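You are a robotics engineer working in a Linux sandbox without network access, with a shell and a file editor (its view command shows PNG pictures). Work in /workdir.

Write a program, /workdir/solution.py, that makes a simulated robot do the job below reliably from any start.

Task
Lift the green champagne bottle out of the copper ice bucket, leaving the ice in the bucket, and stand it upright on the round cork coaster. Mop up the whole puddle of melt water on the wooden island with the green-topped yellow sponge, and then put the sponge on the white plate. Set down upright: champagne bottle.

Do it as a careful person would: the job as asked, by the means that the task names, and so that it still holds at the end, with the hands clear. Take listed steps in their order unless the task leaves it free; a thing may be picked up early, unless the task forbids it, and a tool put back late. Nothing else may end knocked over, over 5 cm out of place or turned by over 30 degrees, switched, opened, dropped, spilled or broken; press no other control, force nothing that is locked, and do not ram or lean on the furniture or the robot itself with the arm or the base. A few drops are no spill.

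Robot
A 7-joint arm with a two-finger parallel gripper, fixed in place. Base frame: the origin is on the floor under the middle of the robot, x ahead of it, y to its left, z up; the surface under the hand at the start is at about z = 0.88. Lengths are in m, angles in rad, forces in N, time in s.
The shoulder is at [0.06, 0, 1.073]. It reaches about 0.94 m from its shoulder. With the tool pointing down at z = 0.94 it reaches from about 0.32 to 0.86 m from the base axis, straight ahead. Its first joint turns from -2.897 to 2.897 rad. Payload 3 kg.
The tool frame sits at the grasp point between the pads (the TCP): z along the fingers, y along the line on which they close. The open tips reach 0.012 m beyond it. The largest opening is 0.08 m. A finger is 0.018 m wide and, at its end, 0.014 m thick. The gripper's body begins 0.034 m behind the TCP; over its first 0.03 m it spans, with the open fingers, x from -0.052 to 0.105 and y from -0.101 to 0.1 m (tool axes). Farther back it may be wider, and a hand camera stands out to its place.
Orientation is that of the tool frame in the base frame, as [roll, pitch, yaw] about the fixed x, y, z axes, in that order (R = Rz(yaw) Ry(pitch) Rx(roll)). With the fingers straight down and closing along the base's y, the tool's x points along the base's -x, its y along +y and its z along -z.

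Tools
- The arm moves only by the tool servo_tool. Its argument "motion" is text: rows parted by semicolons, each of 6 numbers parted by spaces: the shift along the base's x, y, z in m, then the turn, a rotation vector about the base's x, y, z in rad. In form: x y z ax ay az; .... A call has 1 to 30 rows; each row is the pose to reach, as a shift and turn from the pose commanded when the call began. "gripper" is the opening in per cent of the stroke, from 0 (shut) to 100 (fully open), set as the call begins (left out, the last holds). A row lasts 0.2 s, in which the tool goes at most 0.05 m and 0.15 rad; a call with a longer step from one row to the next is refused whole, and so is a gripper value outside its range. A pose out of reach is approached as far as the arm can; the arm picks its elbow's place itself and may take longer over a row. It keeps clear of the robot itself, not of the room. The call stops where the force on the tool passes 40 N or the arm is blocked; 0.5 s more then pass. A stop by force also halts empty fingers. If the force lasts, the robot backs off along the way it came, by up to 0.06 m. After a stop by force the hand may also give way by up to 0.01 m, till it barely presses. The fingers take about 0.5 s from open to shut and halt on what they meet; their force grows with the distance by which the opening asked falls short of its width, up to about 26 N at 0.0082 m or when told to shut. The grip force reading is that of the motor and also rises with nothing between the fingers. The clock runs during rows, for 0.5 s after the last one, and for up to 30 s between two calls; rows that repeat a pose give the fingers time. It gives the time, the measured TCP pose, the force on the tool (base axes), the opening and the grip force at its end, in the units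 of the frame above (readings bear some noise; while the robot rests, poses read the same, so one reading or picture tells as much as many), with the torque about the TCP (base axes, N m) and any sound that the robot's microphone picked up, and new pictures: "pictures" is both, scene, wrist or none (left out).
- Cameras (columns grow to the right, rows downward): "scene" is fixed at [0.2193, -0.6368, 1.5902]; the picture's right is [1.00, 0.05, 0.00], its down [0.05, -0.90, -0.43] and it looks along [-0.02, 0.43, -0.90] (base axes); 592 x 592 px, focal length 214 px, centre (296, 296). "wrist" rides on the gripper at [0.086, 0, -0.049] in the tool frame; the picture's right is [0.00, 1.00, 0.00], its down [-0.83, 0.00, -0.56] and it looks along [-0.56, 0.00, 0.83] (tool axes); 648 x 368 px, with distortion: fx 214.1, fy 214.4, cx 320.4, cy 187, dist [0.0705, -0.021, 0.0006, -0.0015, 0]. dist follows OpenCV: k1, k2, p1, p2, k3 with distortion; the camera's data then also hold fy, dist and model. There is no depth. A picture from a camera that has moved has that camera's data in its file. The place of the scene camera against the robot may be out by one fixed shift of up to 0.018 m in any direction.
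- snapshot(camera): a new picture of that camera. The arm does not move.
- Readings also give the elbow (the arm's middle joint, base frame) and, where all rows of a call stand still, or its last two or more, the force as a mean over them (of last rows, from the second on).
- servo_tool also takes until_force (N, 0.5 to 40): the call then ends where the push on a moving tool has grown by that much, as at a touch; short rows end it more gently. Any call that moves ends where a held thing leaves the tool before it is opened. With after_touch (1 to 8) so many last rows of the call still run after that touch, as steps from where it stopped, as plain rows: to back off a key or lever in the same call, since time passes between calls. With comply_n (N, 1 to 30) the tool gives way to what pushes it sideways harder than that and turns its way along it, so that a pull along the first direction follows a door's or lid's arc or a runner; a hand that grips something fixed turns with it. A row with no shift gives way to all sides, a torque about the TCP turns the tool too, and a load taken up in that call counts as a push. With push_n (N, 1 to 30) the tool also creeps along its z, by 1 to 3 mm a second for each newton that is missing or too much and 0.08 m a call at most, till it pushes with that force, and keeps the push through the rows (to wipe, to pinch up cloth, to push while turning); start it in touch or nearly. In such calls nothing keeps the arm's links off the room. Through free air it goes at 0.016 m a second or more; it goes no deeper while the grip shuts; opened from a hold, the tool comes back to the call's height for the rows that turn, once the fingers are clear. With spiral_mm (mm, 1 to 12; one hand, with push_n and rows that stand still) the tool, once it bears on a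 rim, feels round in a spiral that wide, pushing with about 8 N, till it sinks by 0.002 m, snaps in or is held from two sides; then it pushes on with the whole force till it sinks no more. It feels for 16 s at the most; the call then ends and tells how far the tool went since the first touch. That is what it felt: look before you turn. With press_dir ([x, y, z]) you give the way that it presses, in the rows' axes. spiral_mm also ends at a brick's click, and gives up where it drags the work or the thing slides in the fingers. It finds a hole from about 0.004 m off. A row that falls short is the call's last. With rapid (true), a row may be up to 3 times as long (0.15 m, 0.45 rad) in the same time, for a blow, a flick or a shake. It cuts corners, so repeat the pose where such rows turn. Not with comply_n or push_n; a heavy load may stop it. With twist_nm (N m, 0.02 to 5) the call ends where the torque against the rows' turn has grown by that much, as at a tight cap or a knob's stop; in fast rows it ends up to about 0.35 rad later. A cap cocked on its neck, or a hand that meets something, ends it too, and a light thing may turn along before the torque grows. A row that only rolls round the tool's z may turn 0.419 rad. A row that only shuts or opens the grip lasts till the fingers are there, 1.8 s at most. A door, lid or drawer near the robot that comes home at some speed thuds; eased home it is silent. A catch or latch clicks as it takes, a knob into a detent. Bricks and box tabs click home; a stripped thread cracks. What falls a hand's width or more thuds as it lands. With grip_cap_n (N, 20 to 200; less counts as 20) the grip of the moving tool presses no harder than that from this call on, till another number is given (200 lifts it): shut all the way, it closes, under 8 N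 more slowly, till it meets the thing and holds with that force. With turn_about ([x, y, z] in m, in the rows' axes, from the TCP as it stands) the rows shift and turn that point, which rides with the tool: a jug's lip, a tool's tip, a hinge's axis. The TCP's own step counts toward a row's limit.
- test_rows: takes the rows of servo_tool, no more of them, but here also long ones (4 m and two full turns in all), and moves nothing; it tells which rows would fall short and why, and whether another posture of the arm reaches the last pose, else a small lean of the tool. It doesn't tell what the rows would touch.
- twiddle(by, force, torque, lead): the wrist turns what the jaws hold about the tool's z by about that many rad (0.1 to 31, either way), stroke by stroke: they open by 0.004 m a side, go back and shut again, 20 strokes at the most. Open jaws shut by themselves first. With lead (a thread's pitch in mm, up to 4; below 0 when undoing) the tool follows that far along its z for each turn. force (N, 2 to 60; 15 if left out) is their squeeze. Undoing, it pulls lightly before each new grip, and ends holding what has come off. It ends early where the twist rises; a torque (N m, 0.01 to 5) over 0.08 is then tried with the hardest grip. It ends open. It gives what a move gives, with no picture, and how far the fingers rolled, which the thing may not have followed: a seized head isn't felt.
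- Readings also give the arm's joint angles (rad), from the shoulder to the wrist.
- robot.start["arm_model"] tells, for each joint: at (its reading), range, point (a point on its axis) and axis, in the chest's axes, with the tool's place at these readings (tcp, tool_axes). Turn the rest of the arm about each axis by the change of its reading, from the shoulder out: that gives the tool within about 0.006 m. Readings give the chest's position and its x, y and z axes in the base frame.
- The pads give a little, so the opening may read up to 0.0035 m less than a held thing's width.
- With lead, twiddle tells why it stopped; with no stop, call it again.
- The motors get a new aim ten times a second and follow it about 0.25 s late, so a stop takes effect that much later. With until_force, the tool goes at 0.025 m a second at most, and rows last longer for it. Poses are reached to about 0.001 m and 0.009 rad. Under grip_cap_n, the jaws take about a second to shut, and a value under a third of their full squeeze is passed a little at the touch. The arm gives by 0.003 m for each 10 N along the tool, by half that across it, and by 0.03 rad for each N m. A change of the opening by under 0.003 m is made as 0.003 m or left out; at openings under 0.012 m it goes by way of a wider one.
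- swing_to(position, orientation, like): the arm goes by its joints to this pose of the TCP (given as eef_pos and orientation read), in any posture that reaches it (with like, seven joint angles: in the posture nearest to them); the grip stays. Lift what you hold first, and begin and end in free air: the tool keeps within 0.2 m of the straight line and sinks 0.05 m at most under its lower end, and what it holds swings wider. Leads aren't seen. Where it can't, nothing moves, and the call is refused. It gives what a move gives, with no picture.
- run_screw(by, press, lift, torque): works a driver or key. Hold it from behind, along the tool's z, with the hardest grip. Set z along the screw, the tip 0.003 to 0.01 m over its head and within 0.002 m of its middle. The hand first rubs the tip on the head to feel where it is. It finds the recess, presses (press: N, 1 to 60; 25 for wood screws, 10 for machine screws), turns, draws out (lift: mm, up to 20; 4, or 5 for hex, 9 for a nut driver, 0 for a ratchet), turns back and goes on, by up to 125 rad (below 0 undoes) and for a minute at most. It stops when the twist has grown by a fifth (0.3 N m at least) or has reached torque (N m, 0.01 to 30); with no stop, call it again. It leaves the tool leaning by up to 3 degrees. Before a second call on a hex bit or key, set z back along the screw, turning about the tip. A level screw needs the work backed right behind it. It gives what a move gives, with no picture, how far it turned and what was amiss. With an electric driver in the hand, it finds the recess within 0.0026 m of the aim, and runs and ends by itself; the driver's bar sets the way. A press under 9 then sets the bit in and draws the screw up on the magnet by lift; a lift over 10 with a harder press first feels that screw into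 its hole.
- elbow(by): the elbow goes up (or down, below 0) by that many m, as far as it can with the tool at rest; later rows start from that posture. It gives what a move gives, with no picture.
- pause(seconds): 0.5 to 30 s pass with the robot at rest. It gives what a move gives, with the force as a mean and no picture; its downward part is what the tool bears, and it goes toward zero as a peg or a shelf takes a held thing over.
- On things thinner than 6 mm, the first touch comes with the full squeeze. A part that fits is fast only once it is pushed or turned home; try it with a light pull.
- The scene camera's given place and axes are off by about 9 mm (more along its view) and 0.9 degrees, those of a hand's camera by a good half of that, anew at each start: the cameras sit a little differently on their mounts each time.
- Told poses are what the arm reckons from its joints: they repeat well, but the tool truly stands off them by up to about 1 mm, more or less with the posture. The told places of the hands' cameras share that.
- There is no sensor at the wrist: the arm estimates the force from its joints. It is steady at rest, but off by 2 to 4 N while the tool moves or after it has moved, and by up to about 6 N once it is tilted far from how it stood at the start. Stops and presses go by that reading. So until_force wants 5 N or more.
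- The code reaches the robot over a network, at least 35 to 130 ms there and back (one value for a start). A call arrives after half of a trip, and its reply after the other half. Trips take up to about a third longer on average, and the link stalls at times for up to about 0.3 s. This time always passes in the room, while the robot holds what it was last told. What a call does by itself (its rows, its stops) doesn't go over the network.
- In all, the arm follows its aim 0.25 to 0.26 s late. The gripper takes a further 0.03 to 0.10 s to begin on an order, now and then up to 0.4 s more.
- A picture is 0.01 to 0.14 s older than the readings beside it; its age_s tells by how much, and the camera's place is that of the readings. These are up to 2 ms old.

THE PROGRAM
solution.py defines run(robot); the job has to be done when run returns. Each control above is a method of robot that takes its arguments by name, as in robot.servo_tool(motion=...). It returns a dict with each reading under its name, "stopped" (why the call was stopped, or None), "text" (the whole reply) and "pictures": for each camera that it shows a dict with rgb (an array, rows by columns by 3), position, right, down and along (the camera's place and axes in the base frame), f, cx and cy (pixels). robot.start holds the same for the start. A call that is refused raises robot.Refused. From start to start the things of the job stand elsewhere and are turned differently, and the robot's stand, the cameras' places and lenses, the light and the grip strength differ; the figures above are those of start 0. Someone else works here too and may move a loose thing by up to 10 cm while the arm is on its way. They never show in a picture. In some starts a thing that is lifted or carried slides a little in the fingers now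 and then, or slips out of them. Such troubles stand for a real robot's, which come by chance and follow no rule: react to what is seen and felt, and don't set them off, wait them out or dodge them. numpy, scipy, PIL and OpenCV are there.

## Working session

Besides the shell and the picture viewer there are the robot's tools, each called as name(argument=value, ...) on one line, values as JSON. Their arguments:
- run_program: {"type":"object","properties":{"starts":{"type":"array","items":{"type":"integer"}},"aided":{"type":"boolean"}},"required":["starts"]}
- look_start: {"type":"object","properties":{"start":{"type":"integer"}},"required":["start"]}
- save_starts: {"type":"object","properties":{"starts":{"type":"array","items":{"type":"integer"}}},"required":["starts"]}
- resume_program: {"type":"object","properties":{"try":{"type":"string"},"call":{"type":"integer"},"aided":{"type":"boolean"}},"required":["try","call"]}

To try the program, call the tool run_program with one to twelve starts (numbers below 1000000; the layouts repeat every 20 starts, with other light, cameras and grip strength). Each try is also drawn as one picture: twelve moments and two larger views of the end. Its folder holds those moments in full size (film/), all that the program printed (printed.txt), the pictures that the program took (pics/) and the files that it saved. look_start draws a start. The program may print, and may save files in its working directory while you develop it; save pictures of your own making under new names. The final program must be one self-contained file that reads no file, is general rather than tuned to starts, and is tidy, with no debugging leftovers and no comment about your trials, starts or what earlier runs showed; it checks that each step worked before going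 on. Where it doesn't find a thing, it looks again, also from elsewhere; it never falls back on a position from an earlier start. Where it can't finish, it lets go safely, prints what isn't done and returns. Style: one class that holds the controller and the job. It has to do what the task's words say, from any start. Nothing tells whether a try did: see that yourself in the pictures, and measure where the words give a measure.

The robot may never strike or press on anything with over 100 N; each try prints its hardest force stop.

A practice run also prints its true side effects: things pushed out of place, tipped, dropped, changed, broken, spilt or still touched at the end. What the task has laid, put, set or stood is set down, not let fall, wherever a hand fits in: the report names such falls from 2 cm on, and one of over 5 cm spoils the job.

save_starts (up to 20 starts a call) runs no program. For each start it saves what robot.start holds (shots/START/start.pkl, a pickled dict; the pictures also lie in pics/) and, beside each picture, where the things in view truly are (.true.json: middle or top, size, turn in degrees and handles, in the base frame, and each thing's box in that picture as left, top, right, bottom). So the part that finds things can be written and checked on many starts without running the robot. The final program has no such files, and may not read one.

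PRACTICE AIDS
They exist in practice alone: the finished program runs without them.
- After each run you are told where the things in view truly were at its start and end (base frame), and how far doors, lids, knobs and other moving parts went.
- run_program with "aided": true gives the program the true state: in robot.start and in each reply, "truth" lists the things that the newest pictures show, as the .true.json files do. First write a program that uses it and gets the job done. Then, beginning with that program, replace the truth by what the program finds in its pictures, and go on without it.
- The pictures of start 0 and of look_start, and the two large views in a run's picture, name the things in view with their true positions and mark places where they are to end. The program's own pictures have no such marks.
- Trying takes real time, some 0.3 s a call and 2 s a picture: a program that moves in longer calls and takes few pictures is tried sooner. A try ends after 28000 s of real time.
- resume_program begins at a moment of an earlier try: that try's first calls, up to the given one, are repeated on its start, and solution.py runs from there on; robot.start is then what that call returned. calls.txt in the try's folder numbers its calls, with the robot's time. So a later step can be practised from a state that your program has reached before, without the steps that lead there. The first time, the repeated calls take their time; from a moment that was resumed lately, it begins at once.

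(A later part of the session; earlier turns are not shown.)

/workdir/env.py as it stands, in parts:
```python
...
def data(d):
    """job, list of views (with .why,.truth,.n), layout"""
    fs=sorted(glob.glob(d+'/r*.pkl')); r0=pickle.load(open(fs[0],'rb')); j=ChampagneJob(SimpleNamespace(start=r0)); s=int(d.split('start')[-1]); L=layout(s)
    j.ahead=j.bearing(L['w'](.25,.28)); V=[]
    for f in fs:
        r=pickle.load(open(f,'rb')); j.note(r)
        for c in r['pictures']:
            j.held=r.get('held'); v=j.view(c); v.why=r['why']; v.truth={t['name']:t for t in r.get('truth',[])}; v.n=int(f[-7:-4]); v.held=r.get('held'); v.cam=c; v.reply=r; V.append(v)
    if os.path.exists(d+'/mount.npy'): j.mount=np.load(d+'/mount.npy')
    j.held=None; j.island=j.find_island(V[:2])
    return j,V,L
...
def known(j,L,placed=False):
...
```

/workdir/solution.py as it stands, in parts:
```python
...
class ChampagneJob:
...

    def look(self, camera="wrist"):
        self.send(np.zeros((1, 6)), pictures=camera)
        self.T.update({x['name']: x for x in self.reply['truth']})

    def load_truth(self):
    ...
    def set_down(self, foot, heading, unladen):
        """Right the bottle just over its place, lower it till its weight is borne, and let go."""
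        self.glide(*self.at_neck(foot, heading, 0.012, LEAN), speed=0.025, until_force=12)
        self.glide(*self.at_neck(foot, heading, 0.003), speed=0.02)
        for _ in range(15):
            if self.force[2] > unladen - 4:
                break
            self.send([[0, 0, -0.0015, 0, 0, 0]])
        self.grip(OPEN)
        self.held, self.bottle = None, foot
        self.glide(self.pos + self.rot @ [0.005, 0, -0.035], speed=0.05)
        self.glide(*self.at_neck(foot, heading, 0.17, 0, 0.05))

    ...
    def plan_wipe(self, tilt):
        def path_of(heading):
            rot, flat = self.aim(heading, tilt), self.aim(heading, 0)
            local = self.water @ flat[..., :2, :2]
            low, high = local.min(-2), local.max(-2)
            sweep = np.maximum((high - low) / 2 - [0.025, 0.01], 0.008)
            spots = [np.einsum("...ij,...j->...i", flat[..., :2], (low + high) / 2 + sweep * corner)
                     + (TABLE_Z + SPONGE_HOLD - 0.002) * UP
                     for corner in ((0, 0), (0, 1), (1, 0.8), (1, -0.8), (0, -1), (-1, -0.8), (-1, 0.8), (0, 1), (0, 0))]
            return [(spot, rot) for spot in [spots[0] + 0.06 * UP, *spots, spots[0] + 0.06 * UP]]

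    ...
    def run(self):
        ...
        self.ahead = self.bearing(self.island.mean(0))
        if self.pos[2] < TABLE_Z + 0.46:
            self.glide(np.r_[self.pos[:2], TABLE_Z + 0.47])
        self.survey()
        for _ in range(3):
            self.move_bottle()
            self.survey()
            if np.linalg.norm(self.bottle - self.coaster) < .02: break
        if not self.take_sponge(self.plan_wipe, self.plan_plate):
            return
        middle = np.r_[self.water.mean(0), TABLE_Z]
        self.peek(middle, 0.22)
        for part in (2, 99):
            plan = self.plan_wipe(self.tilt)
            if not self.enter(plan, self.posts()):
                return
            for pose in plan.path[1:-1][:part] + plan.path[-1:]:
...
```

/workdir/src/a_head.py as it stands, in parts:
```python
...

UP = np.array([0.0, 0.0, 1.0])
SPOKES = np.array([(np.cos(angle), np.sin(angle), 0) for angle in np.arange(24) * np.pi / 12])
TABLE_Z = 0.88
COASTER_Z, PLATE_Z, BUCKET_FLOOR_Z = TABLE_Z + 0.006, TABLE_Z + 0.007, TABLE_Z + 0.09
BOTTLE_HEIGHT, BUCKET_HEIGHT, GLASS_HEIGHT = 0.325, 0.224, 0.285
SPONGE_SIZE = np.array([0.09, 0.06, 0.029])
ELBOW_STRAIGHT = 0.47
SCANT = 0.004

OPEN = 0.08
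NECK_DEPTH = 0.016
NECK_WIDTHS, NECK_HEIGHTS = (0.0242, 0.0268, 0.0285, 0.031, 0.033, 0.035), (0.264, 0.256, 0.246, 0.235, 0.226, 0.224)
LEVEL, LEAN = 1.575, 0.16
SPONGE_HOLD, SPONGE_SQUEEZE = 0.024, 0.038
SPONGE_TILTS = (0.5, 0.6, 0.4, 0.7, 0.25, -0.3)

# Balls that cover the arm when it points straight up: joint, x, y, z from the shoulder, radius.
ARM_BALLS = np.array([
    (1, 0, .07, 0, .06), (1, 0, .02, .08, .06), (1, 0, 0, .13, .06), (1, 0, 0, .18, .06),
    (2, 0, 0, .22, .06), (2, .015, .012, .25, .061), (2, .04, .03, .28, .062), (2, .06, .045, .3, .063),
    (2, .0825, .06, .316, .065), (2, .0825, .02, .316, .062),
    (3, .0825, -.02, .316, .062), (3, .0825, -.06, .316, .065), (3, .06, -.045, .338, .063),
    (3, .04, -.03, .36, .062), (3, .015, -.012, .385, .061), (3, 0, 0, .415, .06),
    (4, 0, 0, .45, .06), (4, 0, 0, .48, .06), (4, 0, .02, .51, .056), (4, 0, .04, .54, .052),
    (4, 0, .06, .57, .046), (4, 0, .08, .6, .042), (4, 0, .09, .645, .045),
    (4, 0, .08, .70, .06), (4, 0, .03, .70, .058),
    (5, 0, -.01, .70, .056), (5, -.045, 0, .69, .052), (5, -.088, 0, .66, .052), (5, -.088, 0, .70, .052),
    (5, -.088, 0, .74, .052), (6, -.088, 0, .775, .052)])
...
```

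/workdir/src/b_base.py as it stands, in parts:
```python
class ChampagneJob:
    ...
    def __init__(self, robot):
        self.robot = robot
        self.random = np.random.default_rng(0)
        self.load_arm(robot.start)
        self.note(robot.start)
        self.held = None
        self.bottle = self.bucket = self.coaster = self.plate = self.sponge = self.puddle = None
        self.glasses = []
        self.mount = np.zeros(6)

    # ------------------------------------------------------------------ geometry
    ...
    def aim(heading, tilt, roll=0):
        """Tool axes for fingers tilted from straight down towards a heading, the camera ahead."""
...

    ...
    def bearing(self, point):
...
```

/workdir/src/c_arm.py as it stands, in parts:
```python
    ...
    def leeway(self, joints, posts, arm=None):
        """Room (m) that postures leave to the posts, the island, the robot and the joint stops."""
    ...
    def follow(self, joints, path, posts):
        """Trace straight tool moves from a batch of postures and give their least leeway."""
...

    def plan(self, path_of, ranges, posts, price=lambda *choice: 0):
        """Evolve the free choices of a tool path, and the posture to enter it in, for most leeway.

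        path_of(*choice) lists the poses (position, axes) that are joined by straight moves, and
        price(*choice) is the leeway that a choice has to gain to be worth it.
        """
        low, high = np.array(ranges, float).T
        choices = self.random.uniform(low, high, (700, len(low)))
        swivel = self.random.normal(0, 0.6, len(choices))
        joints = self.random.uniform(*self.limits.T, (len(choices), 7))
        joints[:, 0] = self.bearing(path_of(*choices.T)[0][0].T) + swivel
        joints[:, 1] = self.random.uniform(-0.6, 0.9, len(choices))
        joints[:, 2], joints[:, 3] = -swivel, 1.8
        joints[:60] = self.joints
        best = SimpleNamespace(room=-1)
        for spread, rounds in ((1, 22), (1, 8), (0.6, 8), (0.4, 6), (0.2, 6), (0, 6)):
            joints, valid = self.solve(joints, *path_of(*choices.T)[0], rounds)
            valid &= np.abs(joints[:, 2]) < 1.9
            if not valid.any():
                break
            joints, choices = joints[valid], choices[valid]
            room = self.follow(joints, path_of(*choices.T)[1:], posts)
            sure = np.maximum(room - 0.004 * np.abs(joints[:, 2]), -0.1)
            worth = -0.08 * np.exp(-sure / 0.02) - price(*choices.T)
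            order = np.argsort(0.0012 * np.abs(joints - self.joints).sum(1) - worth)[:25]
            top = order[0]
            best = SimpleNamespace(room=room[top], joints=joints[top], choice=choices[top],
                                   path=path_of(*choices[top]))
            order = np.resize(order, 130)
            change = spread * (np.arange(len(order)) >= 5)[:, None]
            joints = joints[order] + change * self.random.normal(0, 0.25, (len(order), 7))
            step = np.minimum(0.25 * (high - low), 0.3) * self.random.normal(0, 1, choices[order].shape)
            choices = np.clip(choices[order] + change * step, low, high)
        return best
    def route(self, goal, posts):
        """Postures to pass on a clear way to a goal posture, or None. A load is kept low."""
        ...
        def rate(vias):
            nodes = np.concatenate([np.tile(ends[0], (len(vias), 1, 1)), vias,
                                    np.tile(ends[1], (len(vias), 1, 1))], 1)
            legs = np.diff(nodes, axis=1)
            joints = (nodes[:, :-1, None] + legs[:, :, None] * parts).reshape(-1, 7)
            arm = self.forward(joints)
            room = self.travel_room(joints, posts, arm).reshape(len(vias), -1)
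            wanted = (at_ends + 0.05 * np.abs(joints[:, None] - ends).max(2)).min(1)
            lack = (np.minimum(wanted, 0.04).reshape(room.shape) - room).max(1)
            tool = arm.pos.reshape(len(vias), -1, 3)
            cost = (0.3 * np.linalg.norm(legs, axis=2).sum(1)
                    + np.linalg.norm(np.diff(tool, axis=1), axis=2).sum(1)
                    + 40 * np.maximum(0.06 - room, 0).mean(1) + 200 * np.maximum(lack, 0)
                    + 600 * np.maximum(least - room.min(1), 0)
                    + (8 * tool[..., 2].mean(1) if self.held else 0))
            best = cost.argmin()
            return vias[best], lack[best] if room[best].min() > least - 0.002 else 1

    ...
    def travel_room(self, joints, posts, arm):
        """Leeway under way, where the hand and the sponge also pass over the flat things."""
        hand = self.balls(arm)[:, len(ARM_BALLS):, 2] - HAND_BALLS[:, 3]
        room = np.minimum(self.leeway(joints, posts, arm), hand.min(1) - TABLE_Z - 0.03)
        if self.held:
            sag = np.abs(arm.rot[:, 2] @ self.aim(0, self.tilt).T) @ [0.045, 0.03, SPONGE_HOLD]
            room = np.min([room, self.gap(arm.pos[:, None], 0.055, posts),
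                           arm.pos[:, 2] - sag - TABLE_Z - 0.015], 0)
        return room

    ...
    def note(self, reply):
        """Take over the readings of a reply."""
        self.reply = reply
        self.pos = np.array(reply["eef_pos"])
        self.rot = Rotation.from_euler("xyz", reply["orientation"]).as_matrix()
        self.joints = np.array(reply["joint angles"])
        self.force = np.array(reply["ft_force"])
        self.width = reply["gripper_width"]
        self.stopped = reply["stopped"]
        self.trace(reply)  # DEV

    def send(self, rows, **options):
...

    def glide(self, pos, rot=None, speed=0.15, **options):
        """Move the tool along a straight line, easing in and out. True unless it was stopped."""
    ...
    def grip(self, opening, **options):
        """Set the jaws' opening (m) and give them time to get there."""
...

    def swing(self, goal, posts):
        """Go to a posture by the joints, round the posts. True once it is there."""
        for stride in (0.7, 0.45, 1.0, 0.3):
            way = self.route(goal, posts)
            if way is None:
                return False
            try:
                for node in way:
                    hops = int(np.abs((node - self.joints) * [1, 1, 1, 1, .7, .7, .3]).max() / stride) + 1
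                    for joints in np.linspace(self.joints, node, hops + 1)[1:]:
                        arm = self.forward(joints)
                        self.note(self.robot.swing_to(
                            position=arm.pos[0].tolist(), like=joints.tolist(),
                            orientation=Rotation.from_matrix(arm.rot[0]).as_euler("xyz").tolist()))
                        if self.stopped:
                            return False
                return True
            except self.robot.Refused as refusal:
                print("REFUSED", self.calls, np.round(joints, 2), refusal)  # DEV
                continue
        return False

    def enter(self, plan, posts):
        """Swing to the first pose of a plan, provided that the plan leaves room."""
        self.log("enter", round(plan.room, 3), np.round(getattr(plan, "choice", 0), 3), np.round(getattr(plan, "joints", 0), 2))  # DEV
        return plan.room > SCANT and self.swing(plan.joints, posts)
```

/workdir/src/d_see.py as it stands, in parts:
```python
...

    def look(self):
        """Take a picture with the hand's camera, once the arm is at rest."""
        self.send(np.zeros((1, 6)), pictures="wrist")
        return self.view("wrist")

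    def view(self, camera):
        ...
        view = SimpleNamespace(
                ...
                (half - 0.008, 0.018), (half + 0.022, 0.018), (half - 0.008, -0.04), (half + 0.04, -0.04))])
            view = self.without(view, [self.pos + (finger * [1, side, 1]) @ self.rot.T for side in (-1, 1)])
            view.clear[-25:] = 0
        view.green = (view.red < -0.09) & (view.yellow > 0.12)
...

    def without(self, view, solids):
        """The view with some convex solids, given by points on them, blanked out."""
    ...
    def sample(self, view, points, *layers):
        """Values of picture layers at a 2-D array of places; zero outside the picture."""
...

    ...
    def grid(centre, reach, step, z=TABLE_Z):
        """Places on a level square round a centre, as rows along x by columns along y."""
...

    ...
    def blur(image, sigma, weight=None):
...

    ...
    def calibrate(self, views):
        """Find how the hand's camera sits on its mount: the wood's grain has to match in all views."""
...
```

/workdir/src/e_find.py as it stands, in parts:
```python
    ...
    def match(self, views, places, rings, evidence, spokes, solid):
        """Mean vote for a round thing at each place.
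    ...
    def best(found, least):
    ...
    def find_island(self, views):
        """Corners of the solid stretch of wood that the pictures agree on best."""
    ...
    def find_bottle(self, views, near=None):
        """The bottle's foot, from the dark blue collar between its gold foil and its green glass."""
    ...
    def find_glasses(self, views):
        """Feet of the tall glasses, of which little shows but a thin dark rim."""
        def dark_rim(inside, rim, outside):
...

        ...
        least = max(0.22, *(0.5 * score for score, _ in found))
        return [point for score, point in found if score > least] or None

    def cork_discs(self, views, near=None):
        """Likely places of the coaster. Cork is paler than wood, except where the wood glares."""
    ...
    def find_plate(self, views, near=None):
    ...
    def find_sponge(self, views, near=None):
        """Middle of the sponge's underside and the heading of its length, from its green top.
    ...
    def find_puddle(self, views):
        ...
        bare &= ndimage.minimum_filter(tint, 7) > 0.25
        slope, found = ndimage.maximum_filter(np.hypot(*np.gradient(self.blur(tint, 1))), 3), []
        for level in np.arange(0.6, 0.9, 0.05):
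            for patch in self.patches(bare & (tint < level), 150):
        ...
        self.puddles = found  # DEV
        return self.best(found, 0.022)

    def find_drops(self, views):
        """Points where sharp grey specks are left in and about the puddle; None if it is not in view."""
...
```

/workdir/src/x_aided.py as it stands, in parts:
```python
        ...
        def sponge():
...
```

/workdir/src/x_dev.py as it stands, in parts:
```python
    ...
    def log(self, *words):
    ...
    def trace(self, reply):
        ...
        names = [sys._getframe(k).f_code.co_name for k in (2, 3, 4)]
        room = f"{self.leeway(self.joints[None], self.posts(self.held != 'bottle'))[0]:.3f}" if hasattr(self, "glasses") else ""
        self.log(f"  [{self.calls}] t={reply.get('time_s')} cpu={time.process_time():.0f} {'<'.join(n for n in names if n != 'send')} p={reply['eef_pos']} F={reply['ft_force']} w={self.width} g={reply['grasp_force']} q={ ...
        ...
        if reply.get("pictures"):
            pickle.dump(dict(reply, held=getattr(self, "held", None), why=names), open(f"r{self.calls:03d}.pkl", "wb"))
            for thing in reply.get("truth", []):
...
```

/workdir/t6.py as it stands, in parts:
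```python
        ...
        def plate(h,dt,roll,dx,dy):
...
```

View /workdir/pics/a.png

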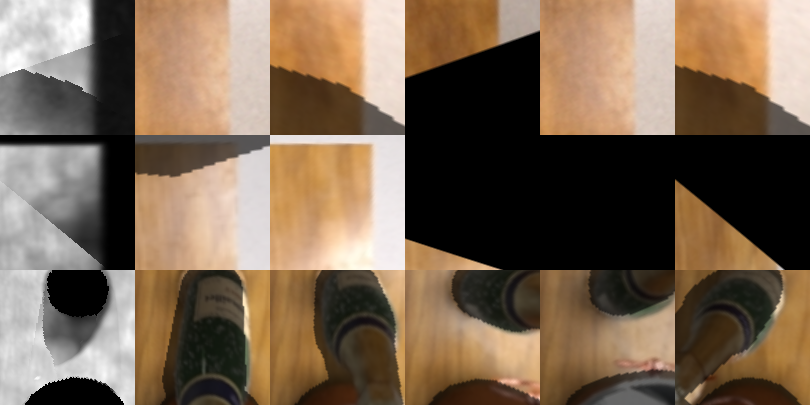

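```bash
cd /workdir; python - <<'E'
p='/workdir/src/e_find.py'; s=open(p).read()
s=s.replace('''        slope, found = ndimage.maximum_filter(np.hypot(*np.gradient(self.blur(tint, 1))), 3), []
''','''        inner = ndimage.minimum_filter(seen, (1, 3, 3))
        slopes = (np.gradient(samples[..., 0], axis=(1, 2)) * inner).sum(1) / (inner.sum(0) + 0.5)
        slope, found = ndimage.maximum_filter(np.hypot(*(self.blur(part, 1.2) for part in slopes)), 3), []
''').replace("self.best(found, 0.022)","self.best(found, 0.012)")
open(p,'w').write(s)

p='/workdir/src/c_arm.py'; s=open(p).read()
a=s.index("    def plan(self"); b=s.index("        low, high = np.array(ranges")
s=s[:a]+'''    def plan(self, path_of, ranges, posts, price=lambda *choice: 0):
        """Pick the free choices of a tool path, and the posture to enter it in, for most leeway.

        path_of(*choice) lists the poses (position, axes) that are joined by straight moves, and
        price(*choice) is what speaks against a choice. A tight path is searched for more often.
        """
        plans = [self.evolve(path_of, ranges, posts, price)]
        while len(plans) < 3 and plans[-1].room < ROOMY:
            plans.append(self.evolve(path_of, ranges, posts, price))
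        return max(plans, key=lambda plan: plan.room)

    def evolve(self, path_of, ranges, posts, price):
        """One random search. An elbow that is swung far out is held less exactly and needs more room."""
'''+s[b:]
s=s.replace('''            room = self.follow(joints, path_of(*choices.T)[1:], posts)
            sure = np.maximum(room - 0.004 * np.abs(joints[:, 2]), -0.1)
            worth = -0.08 * np.exp(-sure / 0.02) - price(*choices.T)
            order = np.argsort(0.0012 * np.abs(joints - self.joints).sum(1) - worth)[:25]
''','''            room = self.follow(joints, path_of(*choices.T)[1:], posts) - 0.006 * np.abs(joints[:, 2])
            cost = (0.08 * np.exp(-np.maximum(room, -0.1) / 0.02) + price(*choices.T)
                    + 0.0012 * np.abs(joints - self.joints).sum(1))
            order = np.argsort(cost)[:25]
''')
s=s.replace("        self.width = reply[\"gripper_width\"]\n","        self.width, self.squeeze = reply[\"gripper_width\"], reply[\"grasp_force\"]\n")
s=s.replace("def swing(self, goal, posts):","def swing(self, goal):").replace("way = self.route(goal, posts)","way = self.route(goal, self.posts())").replace("round the posts. True once","round the tall things. True once")
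s=s.replace("def enter(self, plan, posts):","def enter(self, plan):").replace("self.swing(plan.joints, posts)","self.swing(plan.joints)")
s=s.replace("if self.held else 0","if self.tilt is not None else 0").replace("        if self.held:\n","        if self.tilt is not None:\n")
open(p,'w').write(s)

p='/workdir/src/b_base.py'; s=open(p).read()
s=s.replace('''        self.held = None
        self.bottle = self.bucket = self.coaster = self.plate = self.sponge = self.puddle = None
        self.glasses = []
        self.mount = np.zeros(6)
''','''        self.island = self.bucket = self.bottle = self.coaster = None
        self.plate = self.sponge = self.puddle = None
        self.glasses = []
        self.mount = np.zeros(6)  # shift and turn of the hand's camera from its told place
        self.tilt = None  # tilt of the fingers against the sponge, while it is held
''')
open(p,'w').write(s)

p='/workdir/src/a_head.py'; s=open(p).read()
a=s.index("UP = "); b=s.index("# Balls that cover the arm")
s=s[:a]+'''UP = np.array([0.0, 0.0, 1.0])
SPOKES = np.array([(np.cos(angle), np.sin(angle), 0) for angle in np.arange(24) * np.pi / 12])

# Heights of the surfaces that things stand on, and sizes of the things (m).
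TABLE_Z = 0.88
COASTER_Z, PLATE_Z, BUCKET_FLOOR_Z = TABLE_Z + 0.006, TABLE_Z + 0.007, TABLE_Z + 0.09
BOTTLE_HEIGHT, BUCKET_HEIGHT, GLASS_HEIGHT = 0.325, 0.224, 0.285
SPONGE_SIZE = np.array([0.09, 0.06, 0.029])

# The bottle's neck tapers, so the jaws' opening tells how high above its foot they hold it.
NECK_WIDTHS = (0.0242, 0.0268, 0.0285, 0.031, 0.033, 0.035)
NECK_HEIGHTS = (0.264, 0.256, 0.246, 0.235, 0.226, 0.224)
NECK_DEPTH = 0.016  # how far behind the TCP the neck lies when it rests against the palm
LEVEL = 1.575  # tilt of a level hand
LEAN = 0.16  # fingers raised by this much jam the neck between pads and palm
SPONGE_HOLD = 0.024  # height of the TCP above the underside of the held sponge
SPONGE_TILTS = (0.5, 0.6, 0.4, 0.7, 0.25, -0.3, 0.85, -0.5)
OPEN, SPONGE_SQUEEZE = 0.08, 0.038

ROOMY, SCANT = 0.016, 0.002  # room that a plan should leave, and room that it must leave
ELBOW_STRAIGHT = 0.47

# Places to look from: bearing from the island's middle, reach, turn and tilt of the hand.
STANDS = ((0.55, 0.5, 3.1, 0.25), (0, 0.47, 3.1, 0.1), (-0.5, 0.5, 3.3, 0.2),
          (-0.6, 0.5, 1.5, 0.8), (0.05, 0.55, 1.3, 0.65))

'''+s[b:]
open(p,'w').write(s)

p='/workdir/src/x_dev.py'; s=open(p).read()
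s=s.replace("self.posts(self.held != 'bottle')","self.posts(self.rot[2, 2] < -0.1)")
s=s.replace('held=getattr(self, "held", None)','held="sponge" if getattr(self, "tilt", None) is not None else None, mount=getattr(self, "mount", None)')
open(p,'w').write(s)
E
cat > src/f_job.py <<'E'

    # ------------------------------------------------------------------ looking round

    def posts(self, with_bottle=True):
        """The tall things as upright cylinders (x, y, radius, top); a ring fence till they are known."""
        if self.bottle is None or self.bucket is None:
            top = BUCKET_FLOOR_Z + BOTTLE_HEIGHT
            return [(*self.around(angle, 0.62), 0.26, top) for angle in np.arange(0, 2 * np.pi, 0.35)]
        posts = [(*glass[:2], 0.036, TABLE_Z + GLASS_HEIGHT) for glass in self.glasses]
        posts += [(*self.bucket[:2], 0.114, TABLE_Z + BUCKET_HEIGHT), (*self.bucket[:2], 0.135, TABLE_Z + 0.195)]
        x, y, foot = self.bottle
        return posts + with_bottle * [(x, y, 0.045, foot + 0.19), (x, y, 0.026, foot + BOTTLE_HEIGHT)]

    def around(self, bearing, reach):
        return self.shoulder[:2] + reach * np.array([np.cos(bearing), np.sin(bearing)])

    def look_from(self, bearing, reach, turn, tilt):
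        """A picture from high above the island, or None if the hand does not get there."""
        place = np.r_[self.around(bearing, reach), TABLE_Z + 0.53]

        def path_of(x, y, z, skew):
            return [(place + np.stack([x, y, z], -1), self.aim(bearing + turn + skew, tilt))]

        plan = self.plan(path_of, [(-0.1, 0.1), (-0.1, 0.1), (-0.04, 0.02), (-0.4, 0.4)], self.posts(),
                         lambda x, y, z, skew: 0.2 * np.sqrt(x * x + y * y + z * z) + 0.02 * abs(skew))
        return self.look() if self.enter(plan) else None

    def peek(self, point, unlike=None):
        """A close picture of a point, clear of the fingers and from another side than a given view."""
        def path_of(heading, tilt, away):
            rot = self.aim(heading, tilt)
            return [(point - rot @ [0.086, 0, -0.049] - away[..., None] * (rot @ [-0.17, 0, 0.985]), rot)]

        def price(heading, tilt, away):
            alike = 0 if unlike is None else np.maximum(self.aim(heading, 0)[..., 1] @ unlike.axes[0], 0.2)
            return 0.15 * away + 0.01 * abs(tilt - (0.2 if unlike is None else 0.45)) + 0.03 * alike

        plan = self.plan(path_of, [(-4, 4), (-0.2, 0.7), (0.22, 0.45)], self.posts(), price)
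        return self.look() if self.enter(plan) else None

    def read(self, views):
        """Note where the things are in a set of views, and name those that were found."""
        if self.island is None:
            self.island = self.find_island(views)
        if self.island is None:
            return set()
        if not self.mount.any():
            self.calibrate(views)
        found = set()
        for name in ("bucket", "bottle", "glasses", "coaster", "plate", "sponge", "puddle"):
            place = getattr(self, "find_" + name)(views)
            self.log("found", name, None if place is None else (place.mean(0).round(3), len(place)) if name == "puddle" else np.round(place, 3).tolist())  # DEV
            if place is not None:
                setattr(self, name, place)
                found.add(name)
        return found

    def survey(self, *needed):
        """Look over the island, again from elsewhere while a needed thing is missing. True if none is."""
        missing = set(needed)
        for aside, further in ((0, 0), (0.2, 0.08), (-0.2, -0.05)):
            ahead = self.bearing(self.pos if self.island is None else self.island.mean(0)) + aside
            views = [self.look_from(ahead + side, reach + further, turn, tilt) for side, reach, turn, tilt in STANDS]
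            views = [view for view in views if view is not None]
            if len(views) >= 3:
                missing -= self.read(views)
            if not missing:
                return True
        print("Not found:", ", ".join(sorted(missing)))
        return False

    # ------------------------------------------------------------------ the bottle

    def at_neck(self, foot, heading, rise=0.0, lean=0.0, back=0.0):
        """Pose of the hand about the neck of a bottle that is raised above a place."""
        rot = self.aim(heading, LEVEL + lean)
        height = np.interp(self.width, NECK_WIDTHS, NECK_HEIGHTS)
        return foot + rise * UP + rot @ [height, 0, NECK_DEPTH - back], rot

    def stations(self, goal, heading, turn):
        """Stages (foot, heading, rise) that take the bottle over all that stands in its way."""
        line = np.linspace(self.bottle[:2], goal[:2], 30)
        tops = [top for x, y, radius, top in self.posts(with_bottle=False)
                if np.linalg.norm(line - (x, y), axis=1).min() < radius + 0.06]
        high = max(tops, default=goal[2]) + 0.05
        return [(self.bottle, heading, high - self.bottle[2])] + [
            (goal, heading + turn, rise) for rise in (high - goal[2], 0.05, 0.014)]

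    def way_to(self, goal, heading, turn):
        """Poses that carry the lifted bottle to a place, set it down and leave it."""
        put = goal, heading + turn
        return [self.at_neck(*station, LEAN) for station in self.stations(goal, heading, turn)] + [
            self.at_neck(*put), self.at_neck(*put, 0.01, back=0.04), self.at_neck(*put, 0.17, back=0.05)]

    def plan_bottle(self):
        def path_of(heading, turn):
            take = self.bottle, heading
            return [self.at_neck(*take, 0.03, back=0.1), self.at_neck(*take), self.at_neck(*take, 0.028, LEAN),
                    *self.way_to(self.coaster, heading, turn)]

        ahead = self.bearing(self.bottle)
        return self.plan(path_of, [(ahead - 2, ahead + 2), (-2, 2)], self.posts(with_bottle=False),
                         lambda heading, turn: 0.003 * abs(turn) + 0.002 * abs(heading - ahead))

    def holds_bottle(self):
        return 0.02 < self.width < 0.05

    def carry(self, goal, heading, turn):
        """Bring the held bottle to just above a place. If something stops it, it is brought back."""
        stations = self.stations(goal, heading, turn)
        for done, station in enumerate(stations):
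            options = dict(speed=0.025, until_force=12) if station is stations[-1] else dict(speed=0.055)
            arrived = self.glide(*self.at_neck(*station, LEAN), **options)
            if not self.holds_bottle():
                return False
            if not arrived and done < 2:
                self.glide(*self.at_neck(self.bottle, heading, stations[0][2] * done + 0.014, LEAN), speed=0.04)
                return False
        self.bottle = goal
        return True

    def follow_coaster(self, before, heading):
        """Take the bottle after the coaster if the scene camera now shows it elsewhere; gives the heading."""
        discs = [(score, point) for score, point in self.cork_discs([self.look("scene")], self.coaster)
                 if all(np.linalg.norm(point - old) > 0.025 for old_score, old in before if old_score > 0.25)]
        was, now = self.best(before, 0.65), self.best(discs, 0.62)
        self.log("scene coaster", was, now, [round(score, 2) for score, _ in discs])  # DEV
        if now is None:
            return heading
        goal = now if was is None or np.linalg.norm(was - self.coaster) > 0.05 else self.coaster + now - was
        turns = np.linspace(-1.2, 1.2, 25)
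        rooms = self.follow([self.joints] * len(turns), self.way_to(goal, heading, turns), self.posts(with_bottle=False))
        choice = np.argmax(np.minimum(rooms, 2 * ROOMY) - 0.005 * np.abs(turns))
        if rooms[choice] > ROOMY / 2 and self.carry(goal, heading, turns[choice]):
            self.coaster = goal
            return heading + turns[choice]
        return heading

    def set_down(self, heading, unladen):
        """Right the bottle just over its place, lower it till its weight is borne, and let go."""
        if not self.holds_bottle():
            self.grip(OPEN)
            self.glide(self.pos + self.rot @ [0.02, 0, -0.06], speed=0.05)
            return
        sway = np.interp(self.width, (0.031, 0.034), (-0.005, 0.005))
        if self.pos[2] > self.at_neck(self.bottle, heading, 0.02)[0][2]:
            self.glide(*self.at_neck(self.bottle, heading, 0.014, LEAN), speed=0.025, until_force=10)
        if self.force[2] < unladen - 4:
            self.glide(*self.at_neck(self.bottle, heading, 0.003, back=sway), speed=0.02)
        for _ in range(20):
            if self.force[2] > unladen - 4:
                break
            self.send([[0, 0, -0.0015, 0, 0, 0]])
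        self.grip(OPEN)
        self.glide(self.pos + self.rot @ [0.005, 0, -0.035], speed=0.05)
        self.glide(*self.at_neck(self.bottle, heading, 0.17, back=0.05))

    def move_bottle(self):
        """One go at taking the bottle by its neck to the coaster; it is put back if the grip is poor."""
        plan = self.plan_bottle()
        if not self.enter(plan):
            return
        discs = self.cork_discs([self.look("scene")], self.coaster)
        seen = self.find_bottle([self.look()], self.bottle)
        self.log("bottle seen", seen)  # DEV
        if seen is None or np.linalg.norm(seen - self.bottle) > 0.015:
            return
        self.bottle, (heading, turn) = (self.bottle + seen) / 2, plan.choice
        self.glide(*self.at_neck(self.bottle, heading, back=-0.005), speed=0.04)
        unladen = self.force[2]
        self.grip(0)
        lifted = self.holds_bottle() and self.glide(*self.at_neck(self.bottle, heading, 0.028, LEAN), speed=0.015)
        if lifted and self.force[2] < unladen - 9 and self.width > 0.0305 and self.carry(self.coaster, heading, turn):
            heading = self.follow_coaster(discs, heading + turn)
        self.set_down(heading, unladen)

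    def stand_bottle(self):
        """Move the bottle till the pictures show it upright on the coaster."""
        if any(thing is None for thing in (self.bucket, self.bottle, self.coaster)):
            return False
        for _ in range(5):
            self.move_bottle()
            if not self.survey("bottle"):
                return False
            if np.linalg.norm(self.bottle - self.coaster) < 0.02:
                return True
        return False

    # ------------------------------------------------------------------ the sponge

    def plan_grasp(self, tilt):
        def path_of(side, skew, roll):
            rot = self.aim(self.sponge[3] + np.pi * (side > 0) + skew, tilt, roll)
            return [(self.sponge[:3] + (SPONGE_HOLD + rise) * UP, rot) for rise in (0.06, 0)]

        return self.plan(path_of, [(-1, 1), (-0.33, 0.33), (-0.15, 0.15)], self.posts(),
                         lambda side, skew, roll: 0.1 * skew ** 2 + 0.4 * roll ** 2)

    def plan_wipe(self, tilt):
        """A path that sets the sponge on the puddle's middle and takes it round the edge, both ways."""
        lap = [(0, 1), (1, 0.8), (1, -0.8), (0, -1), (-1, -0.8), (-1, 0.8), (0, 1), (0, 0)]

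        def path_of(heading):
            rot, flat = self.aim(heading, tilt), self.aim(heading, 0)
            local = self.puddle @ flat[..., :2, :2]
            low, high = local.min(-2), local.max(-2)
            sweep = np.maximum((high - low) / 2 - [0.023, 0.008], 0.012)
            spots = [np.einsum("...ij,...j->...i", flat[..., :2], (low + high) / 2 + sweep * corner)
                     + (TABLE_Z + SPONGE_HOLD - 0.002) * UP for corner in [(0, 0), *lap]]
            return [(spot, rot) for spot in [spots[0] + 0.06 * UP, *spots]]

        return self.plan(path_of, [(-4, 4)], self.posts())

    def plan_plate(self, tilt):
        flat = self.aim(self.bearing(self.plate), 0)

        def path_of(heading, lean, roll, out, aside):
            rise = SPONGE_HOLD + 0.002 + 0.03 * (abs(lean) + abs(roll))
            spot = self.plate + np.stack([out, aside, -rise], -1) @ flat.T
            return [(spot + lift * UP, self.aim(heading, tilt + lean, roll)) for lift in (0.05, 0)]

        def price(heading, lean, roll, out, aside):
            off = np.hypot(out, aside)
            return 0.1 * (lean ** 2 + roll ** 2) + 7 * off ** 2 + 2 * np.maximum(off - 0.025, 0)

        return self.plan(path_of, [(-4, 4), (-0.2, 0.2), (-0.25, 0.25), (-0.05, 0), (-0.02, 0.02)], self.posts(), price)

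    def sponge_share(self, view, tilt, below=0.0):
        """How much of the space between the fingers, or of that below them, shows the sponge's top."""
        patch = self.grid((0, 0), 1, 0.25, SPONGE_HOLD - SPONGE_SIZE[2]) * [0.03, min(self.width / 3, 0.018), 1]
        places = self.pos - below * UP + patch @ self.aim(0, 0) @ self.aim(0, tilt) @ self.rot.T
        green, inside = self.sample(view, places, view.green, np.ones_like(view.green)).sum((0, 1))
        self.log("share", green / max(inside, 1), inside)  # DEV
        return green / max(inside, 1)

    def holds_sponge(self, view=None):
        """Whether the sponge is still felt and seen in the hand; if it is not, the hand opens."""
        if self.tilt is not None and (self.sponge_share(view or self.look(), self.tilt) < 0.3 or self.squeeze < 2):
            self.tilt = None
            self.grip(OPEN)
        return self.tilt is not None

    def pick_tilt(self, uses):
        """The tilt of the fingers that suits the grasp and the uses, or as many of the first ones as can be."""
        rooms = []
        for tilt in SPONGE_TILTS:
            rooms.append([planner(tilt).room for planner in (self.plan_grasp, *uses)])
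            self.log("rooms", tilt, np.round(rooms[-1], 3))  # DEV
            if min(rooms[-1]) > 1.5 * ROOMY:
                break
        if np.min(rooms, 1).max() < ROOMY / 2:
            rooms = np.array(rooms)[:, :2]
        return SPONGE_TILTS[np.min(rooms, 1).argmax()]

    def take_sponge(self, *uses):
        """Have the sponge in the hand; if it is not where it was last seen, look for it again."""
        if self.holds_sponge():
            return True
        for attempt in range(4):
            if (attempt or self.sponge is None) and not self.survey("sponge"):
                break
            tilt = self.pick_tilt(uses)
            plan = self.plan_grasp(tilt)
            if not self.enter(plan) or self.sponge_share(self.look(), tilt, below=0.06) < 0.85:
                continue
            above, spot = plan.path
            if self.glide(*spot, speed=0.05) and self.sponge_share(self.look(), tilt) > 0.85:
                self.grip(SPONGE_SQUEEZE)
                self.sponge, self.tilt = None, tilt
            self.glide(*above, speed=0.08)
            if self.holds_sponge():
                return True
        return False

    def lay_sponge(self, above):
        """Open the fingers about the sponge, which rests on something, and lift them off it."""
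        self.grip(0.07)
        self.tilt = None
        self.glide(*above, speed=0.06)
        self.grip(OPEN)

    def park_sponge(self):
        """Lay a held sponge down at the place of the puddle, which is known to be free."""
        if self.tilt is not None and self.puddle is not None:
            plan = self.plan_wipe(self.tilt)
            if self.enter(plan):
                self.glide(*plan.path[1], speed=0.05)
                self.lay_sponge(plan.path[0])

    def is_dry(self):
        """Whether close pictures from two sides, which glare differently, show no water."""
        middle = np.r_[self.puddle.mean(0), TABLE_Z]
        first = self.peek(middle)
        drops = self.find_drops([view for view in (first, self.peek(middle, first)) if view is not None])
        return drops is not None and not len(drops)

    def mop(self):
        """Wipe over the whole puddle till no water is seen."""
        puddle = self.puddle
        uses = [self.plan_wipe] + [self.plan_plate] * (self.plate is not None)
        for _ in range(4):
            if puddle is None or not self.take_sponge(*uses):
                return False
            self.puddle = puddle
            plan = self.plan_wipe(self.tilt)
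            if not (self.enter(plan) and self.holds_sponge()):
                continue
            above, *spots = plan.path
            wiped = all(self.glide(*spot, speed=0.05) for spot in spots + spots[-2::-1])
            self.glide(np.r_[self.pos[:2], above[0][2]], speed=0.08)
            if wiped and self.holds_sponge() and self.is_dry():
                return True
        return False

    def plate_stayed(self, view):
        """Whether a close picture shows the plate where it was; a new place of it is noted."""
        seen = self.find_plate([view], self.plate)
        self.log("plate seen", seen)  # DEV
        if seen is None:
            inside = self.plate + 0.075 * SPOKES[None]
            return self.sample(view, inside, view.wood & (view.red > 0.2)).sum() < 3
        moved, self.plate = np.linalg.norm(seen - self.plate), seen
        return moved < 0.012

    def put_sponge_away(self):
        """Lay the sponge on the plate and see that it lies there."""
        for _ in range(5):
            if self.plate is None or not self.take_sponge(self.plan_plate):
                return False
            plan = self.plan_plate(self.tilt)
            if not self.enter(plan):
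                self.park_sponge()
                continue
            above, spot = plan.path
            view = self.look()
            if not self.holds_sponge(view):
                continue
            if not (self.plate_stayed(view) and self.glide(*spot, speed=0.04) and self.plate_stayed(self.look())):
                self.glide(*above, speed=0.06)
                self.survey("plate")
                continue
            self.lay_sponge(above)
            if self.sponge_on_plate():
                return True
        return False

    def sponge_on_plate(self):
        view = self.peek(self.plate)
        if view is not None and self.plate_stayed(view):
            self.sponge = self.find_sponge([view], self.plate)
        if self.sponge is None and not self.survey("sponge", "plate"):
            return False
        return np.linalg.norm(self.sponge[:2] - self.plate[:2]) < 0.055

    # ------------------------------------------------------------------ the job

    def run(self):
        self.island = self.find_island([self.view("scene"), self.view("wrist")])
        if self.pos[2] < TABLE_Z + 0.46:
            self.glide(np.r_[self.pos[:2], TABLE_Z + 0.47])
        self.survey("bucket", "bottle", "glasses", "coaster", "plate", "sponge", "puddle")
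        steps = (("standing the bottle on the coaster", self.stand_bottle),
                 ("mopping up the puddle", self.mop),
                 ("putting the sponge on the plate", self.put_sponge_away))
        undone = [name for name, step in steps if not step()]
        self.park_sponge()
        if self.pos[2] < TABLE_Z + 0.12:
            self.peek(np.r_[self.pos[:2], TABLE_Z + 0.05])
        print("Not done: " + "; ".join(undone) if undone else "All done.")
E
python - <<'E'
p='/workdir/src/d_see.py'; s=open(p).read()
s=s.replace('''    def look(self):
        """Take a picture with the hand's camera, once the arm is at rest."""
        self.send(np.zeros((1, 6)), pictures="wrist")
        return self.view("wrist")''','''    def look(self, camera="wrist"):
        """Take a picture once the arm is at rest."""
        self.send(np.zeros((1, 6)), pictures=camera)
        return self.view(camera)''')
open(p,'w').write(s)
s=open('env.py').read()
s=s.replace("    if os.path.exists(d+'/mount.npy')","    if r.get('mount') is not None: j.mount=r['mount']\n    if os.path.exists(d+'/mount.npy')")
open('env.py','w').write(s)
E
cat > build.sh <<'E'
#!/bin/bash
cd /workdir
if [ "$1" = final ]; then cat src/{a_head,b_base,c_arm,d_see,e_find,f_job,z_tail}.py | grep -v '# DEV' > solution.py
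else cat src/{a_head,b_base,c_arm,x_dev,d_see,e_find,f_job,z_tail}.py > solution.py; fi
python -c "import solution"
E
chmod +x build.sh; ./build.sh; export OMP_NUM_THREADS=1 OPENBLAS_NUM_THREADS=1; python t5.py 020 019 | grep -o "pu [0-9. ]*" | tr '\n' ' '
```

```text
pu 0.021 0.009  pu 0.019 0.009  pu 0.021 0.008  pu 0.020 0.010  pu 0.020 0.007  pu 0.022 0.008  pu 0.018 0.007  pu 0.020 0.008  pu 0.022 0.007  pu 0.022 0.006  pu 0.022 0.018  pu 0.022 0.009  pu 0.017 0.011  pu 0.018 0.010  pu 0.022 0.007  pu 0.022 0.007  pu 0.023 0.007  pu 0.021 0.007  pu 0.023 0.007  pu 0.023 0.007  pu 0.024 0.008  pu 0.025 0.009  pu 0.024 0.008  pu 0.021 0.007  pu 0.025 0.008  pu 0.025 0.008  pu 0.025 0.010  pu 0.026 0.009  pu 0.025 0.008  pu 0.026 0.009  pu 0.025 0.009  pu 0.026 0.007  pu 0.024 0.008  pu 0.023 0.009  pu 0.029 0.009  pu 0.028 0.008  
```

```bash
cd /workdir; python - <<'E'
p='/workdir/src/f_job.py'; s=open(p).read()
s=s.replace('''    def read(self, views):
        """Note where the things are in a set of views, and name those that were found."""''','''    def read(self, views, with_puddle):
        """Note where the things are in a set of views, and name those that were found."""''')
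s=s.replace('''for name in ("bucket", "bottle", "glasses", "coaster", "plate", "sponge", "puddle"):''','''for name in LOOSE_THINGS + with_puddle * ("puddle",):''')
s=s.replace("missing -= self.read(views)",'missing -= self.read(views, "puddle" in missing)')
s=s.replace('''self.survey("bucket", "bottle", "glasses", "coaster", "plate", "sponge", "puddle")''','''self.survey(*LOOSE_THINGS, "puddle")''')
s=s.replace("SPONGE_HOLD - SPONGE_SIZE[2]) *","SPONGE_SIZE[2] - SPONGE_HOLD) *").replace("patch @ self.aim(0, 0) @ self.aim(0, tilt)","patch @ self.aim(0, tilt)")
s=s.replace('''            self.tilt = None
            self.grip(OPEN)''','''            self.tilt = self.sponge = None
            self.grip(OPEN)''')
s=s.replace("                self.sponge, self.tilt = None, tilt\n","                self.tilt = tilt\n")
s=s.replace('''        self.grip(0.07)
        self.tilt = None''','''        self.grip(0.07)
        self.tilt = self.sponge = None''')
s=s.replace('''        puddle = self.puddle
        uses =''','''        if (self.puddle is None or self.is_dry()) and not self.survey("puddle"):
            return False
        uses =''').replace("if puddle is None or not self.take_sponge","if not self.take_sponge").replace("            self.puddle = puddle\n","")
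open(p,'w').write(s)
p='/workdir/src/a_head.py'; s=open(p).read()
s=s.replace("# Heights of the surfaces",'''# In the order of finding: the tall things come first, since they hide the others.
LOOSE_THINGS = ("bucket", "bottle", "glasses", "coaster", "plate", "sponge")

# Heights of the surfaces''')
open(p,'w').write(s)
p='/workdir/src/d_see.py'; s=open(p).read()
s=s.replace('''            view = self.without(view, [self.pos + (finger * [1, side, 1]) @ self.rot.T for side in (-1, 1)])
''','''            solids = [finger, finger * [1, -1, 1]]
            if self.tilt is not None:
                box = [(x, y, z) for x in (-0.05, 0.05) for y in (-0.035, 0.035) for z in (-0.03, 0.012)]
                solids.append(box @ self.aim(0, self.tilt))
            view = self.without(view, [self.pos + solid @ self.rot.T for solid in solids])
''')
open(p,'w').write(s)
p='/workdir/src/e_find.py'; s=open(p).read()
s=s.replace('''        return [point for score, point in found if score > least] or None
''','''        glasses = [point for score, point in found if score > least]
        if len(glasses) < len(self.glasses):
            glasses += [old for old in self.glasses if all(np.linalg.norm(old - new) > 0.03 for new in glasses)]
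        return glasses or None
''').replace("of which little shows but a thin dark rim.","of which little shows but a thin dark rim. None is forgotten.")
open(p,'w').write(s)
E
./build.sh
cat > summ.py <<'E'
import sys,re,glob
for d in sorted(sum((glob.glob(f'runs/{a}*') for a in sys.argv[1:]),[])):
    T=open(d+'/trace.txt').read(); t=T.split('\n'); ws=[];rooms=[];ev=[]
    for l in t:
        m=re.match(r'\s+\[(\d+)\] t=\S+ cpu=\S+ (\S+) .*F=\[(\S+) (\S+) (\S+)\] w=(\S+) g=(\S+) .*room=(\S*) ?(.*)',l)
        if not m: continue
        n,who,_,_,fz,w,g,room,rest=m.groups(); b=any(k in who for k in('move_bottle','set_down','carry','follow_c')) and 'swing' not in who
        if b and float(w)<.06:
            if not ws: ws.append('G%s'%g)
            x='%d'%(float(w)*1e4)
            if x!=ws[-1]: ws.append(x)
        elif room and int(n)>12: rooms.append((float(room),int(n)))
        if rest.strip() and 'changed by as much' not in rest and not ('grip<take' in who and 'left the' in rest): ev.append(f'[{n}]{who.split("<")[0]}:{rest.strip()[:60]}')
        if 'heard' in rest: ev.append(f'[{n}]'+rest[rest.index('heard'):][:30])
    print(d[10+4:],' '.join(ws),'| room',min(rooms),'enter',min(float(l.split()[1]) for l in t if l.startswith('enter')),'| surveys',T.count('found bucket'),'drops',re.findall(r'drops (\d+)',T),'share',' '.join(re.findall(r'share (\S{3,4})',T)),*ev,'|',open(d+'/printed.txt').read().strip()[-60:].replace('\n',' / '))
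E
```

```text
(no output)
```

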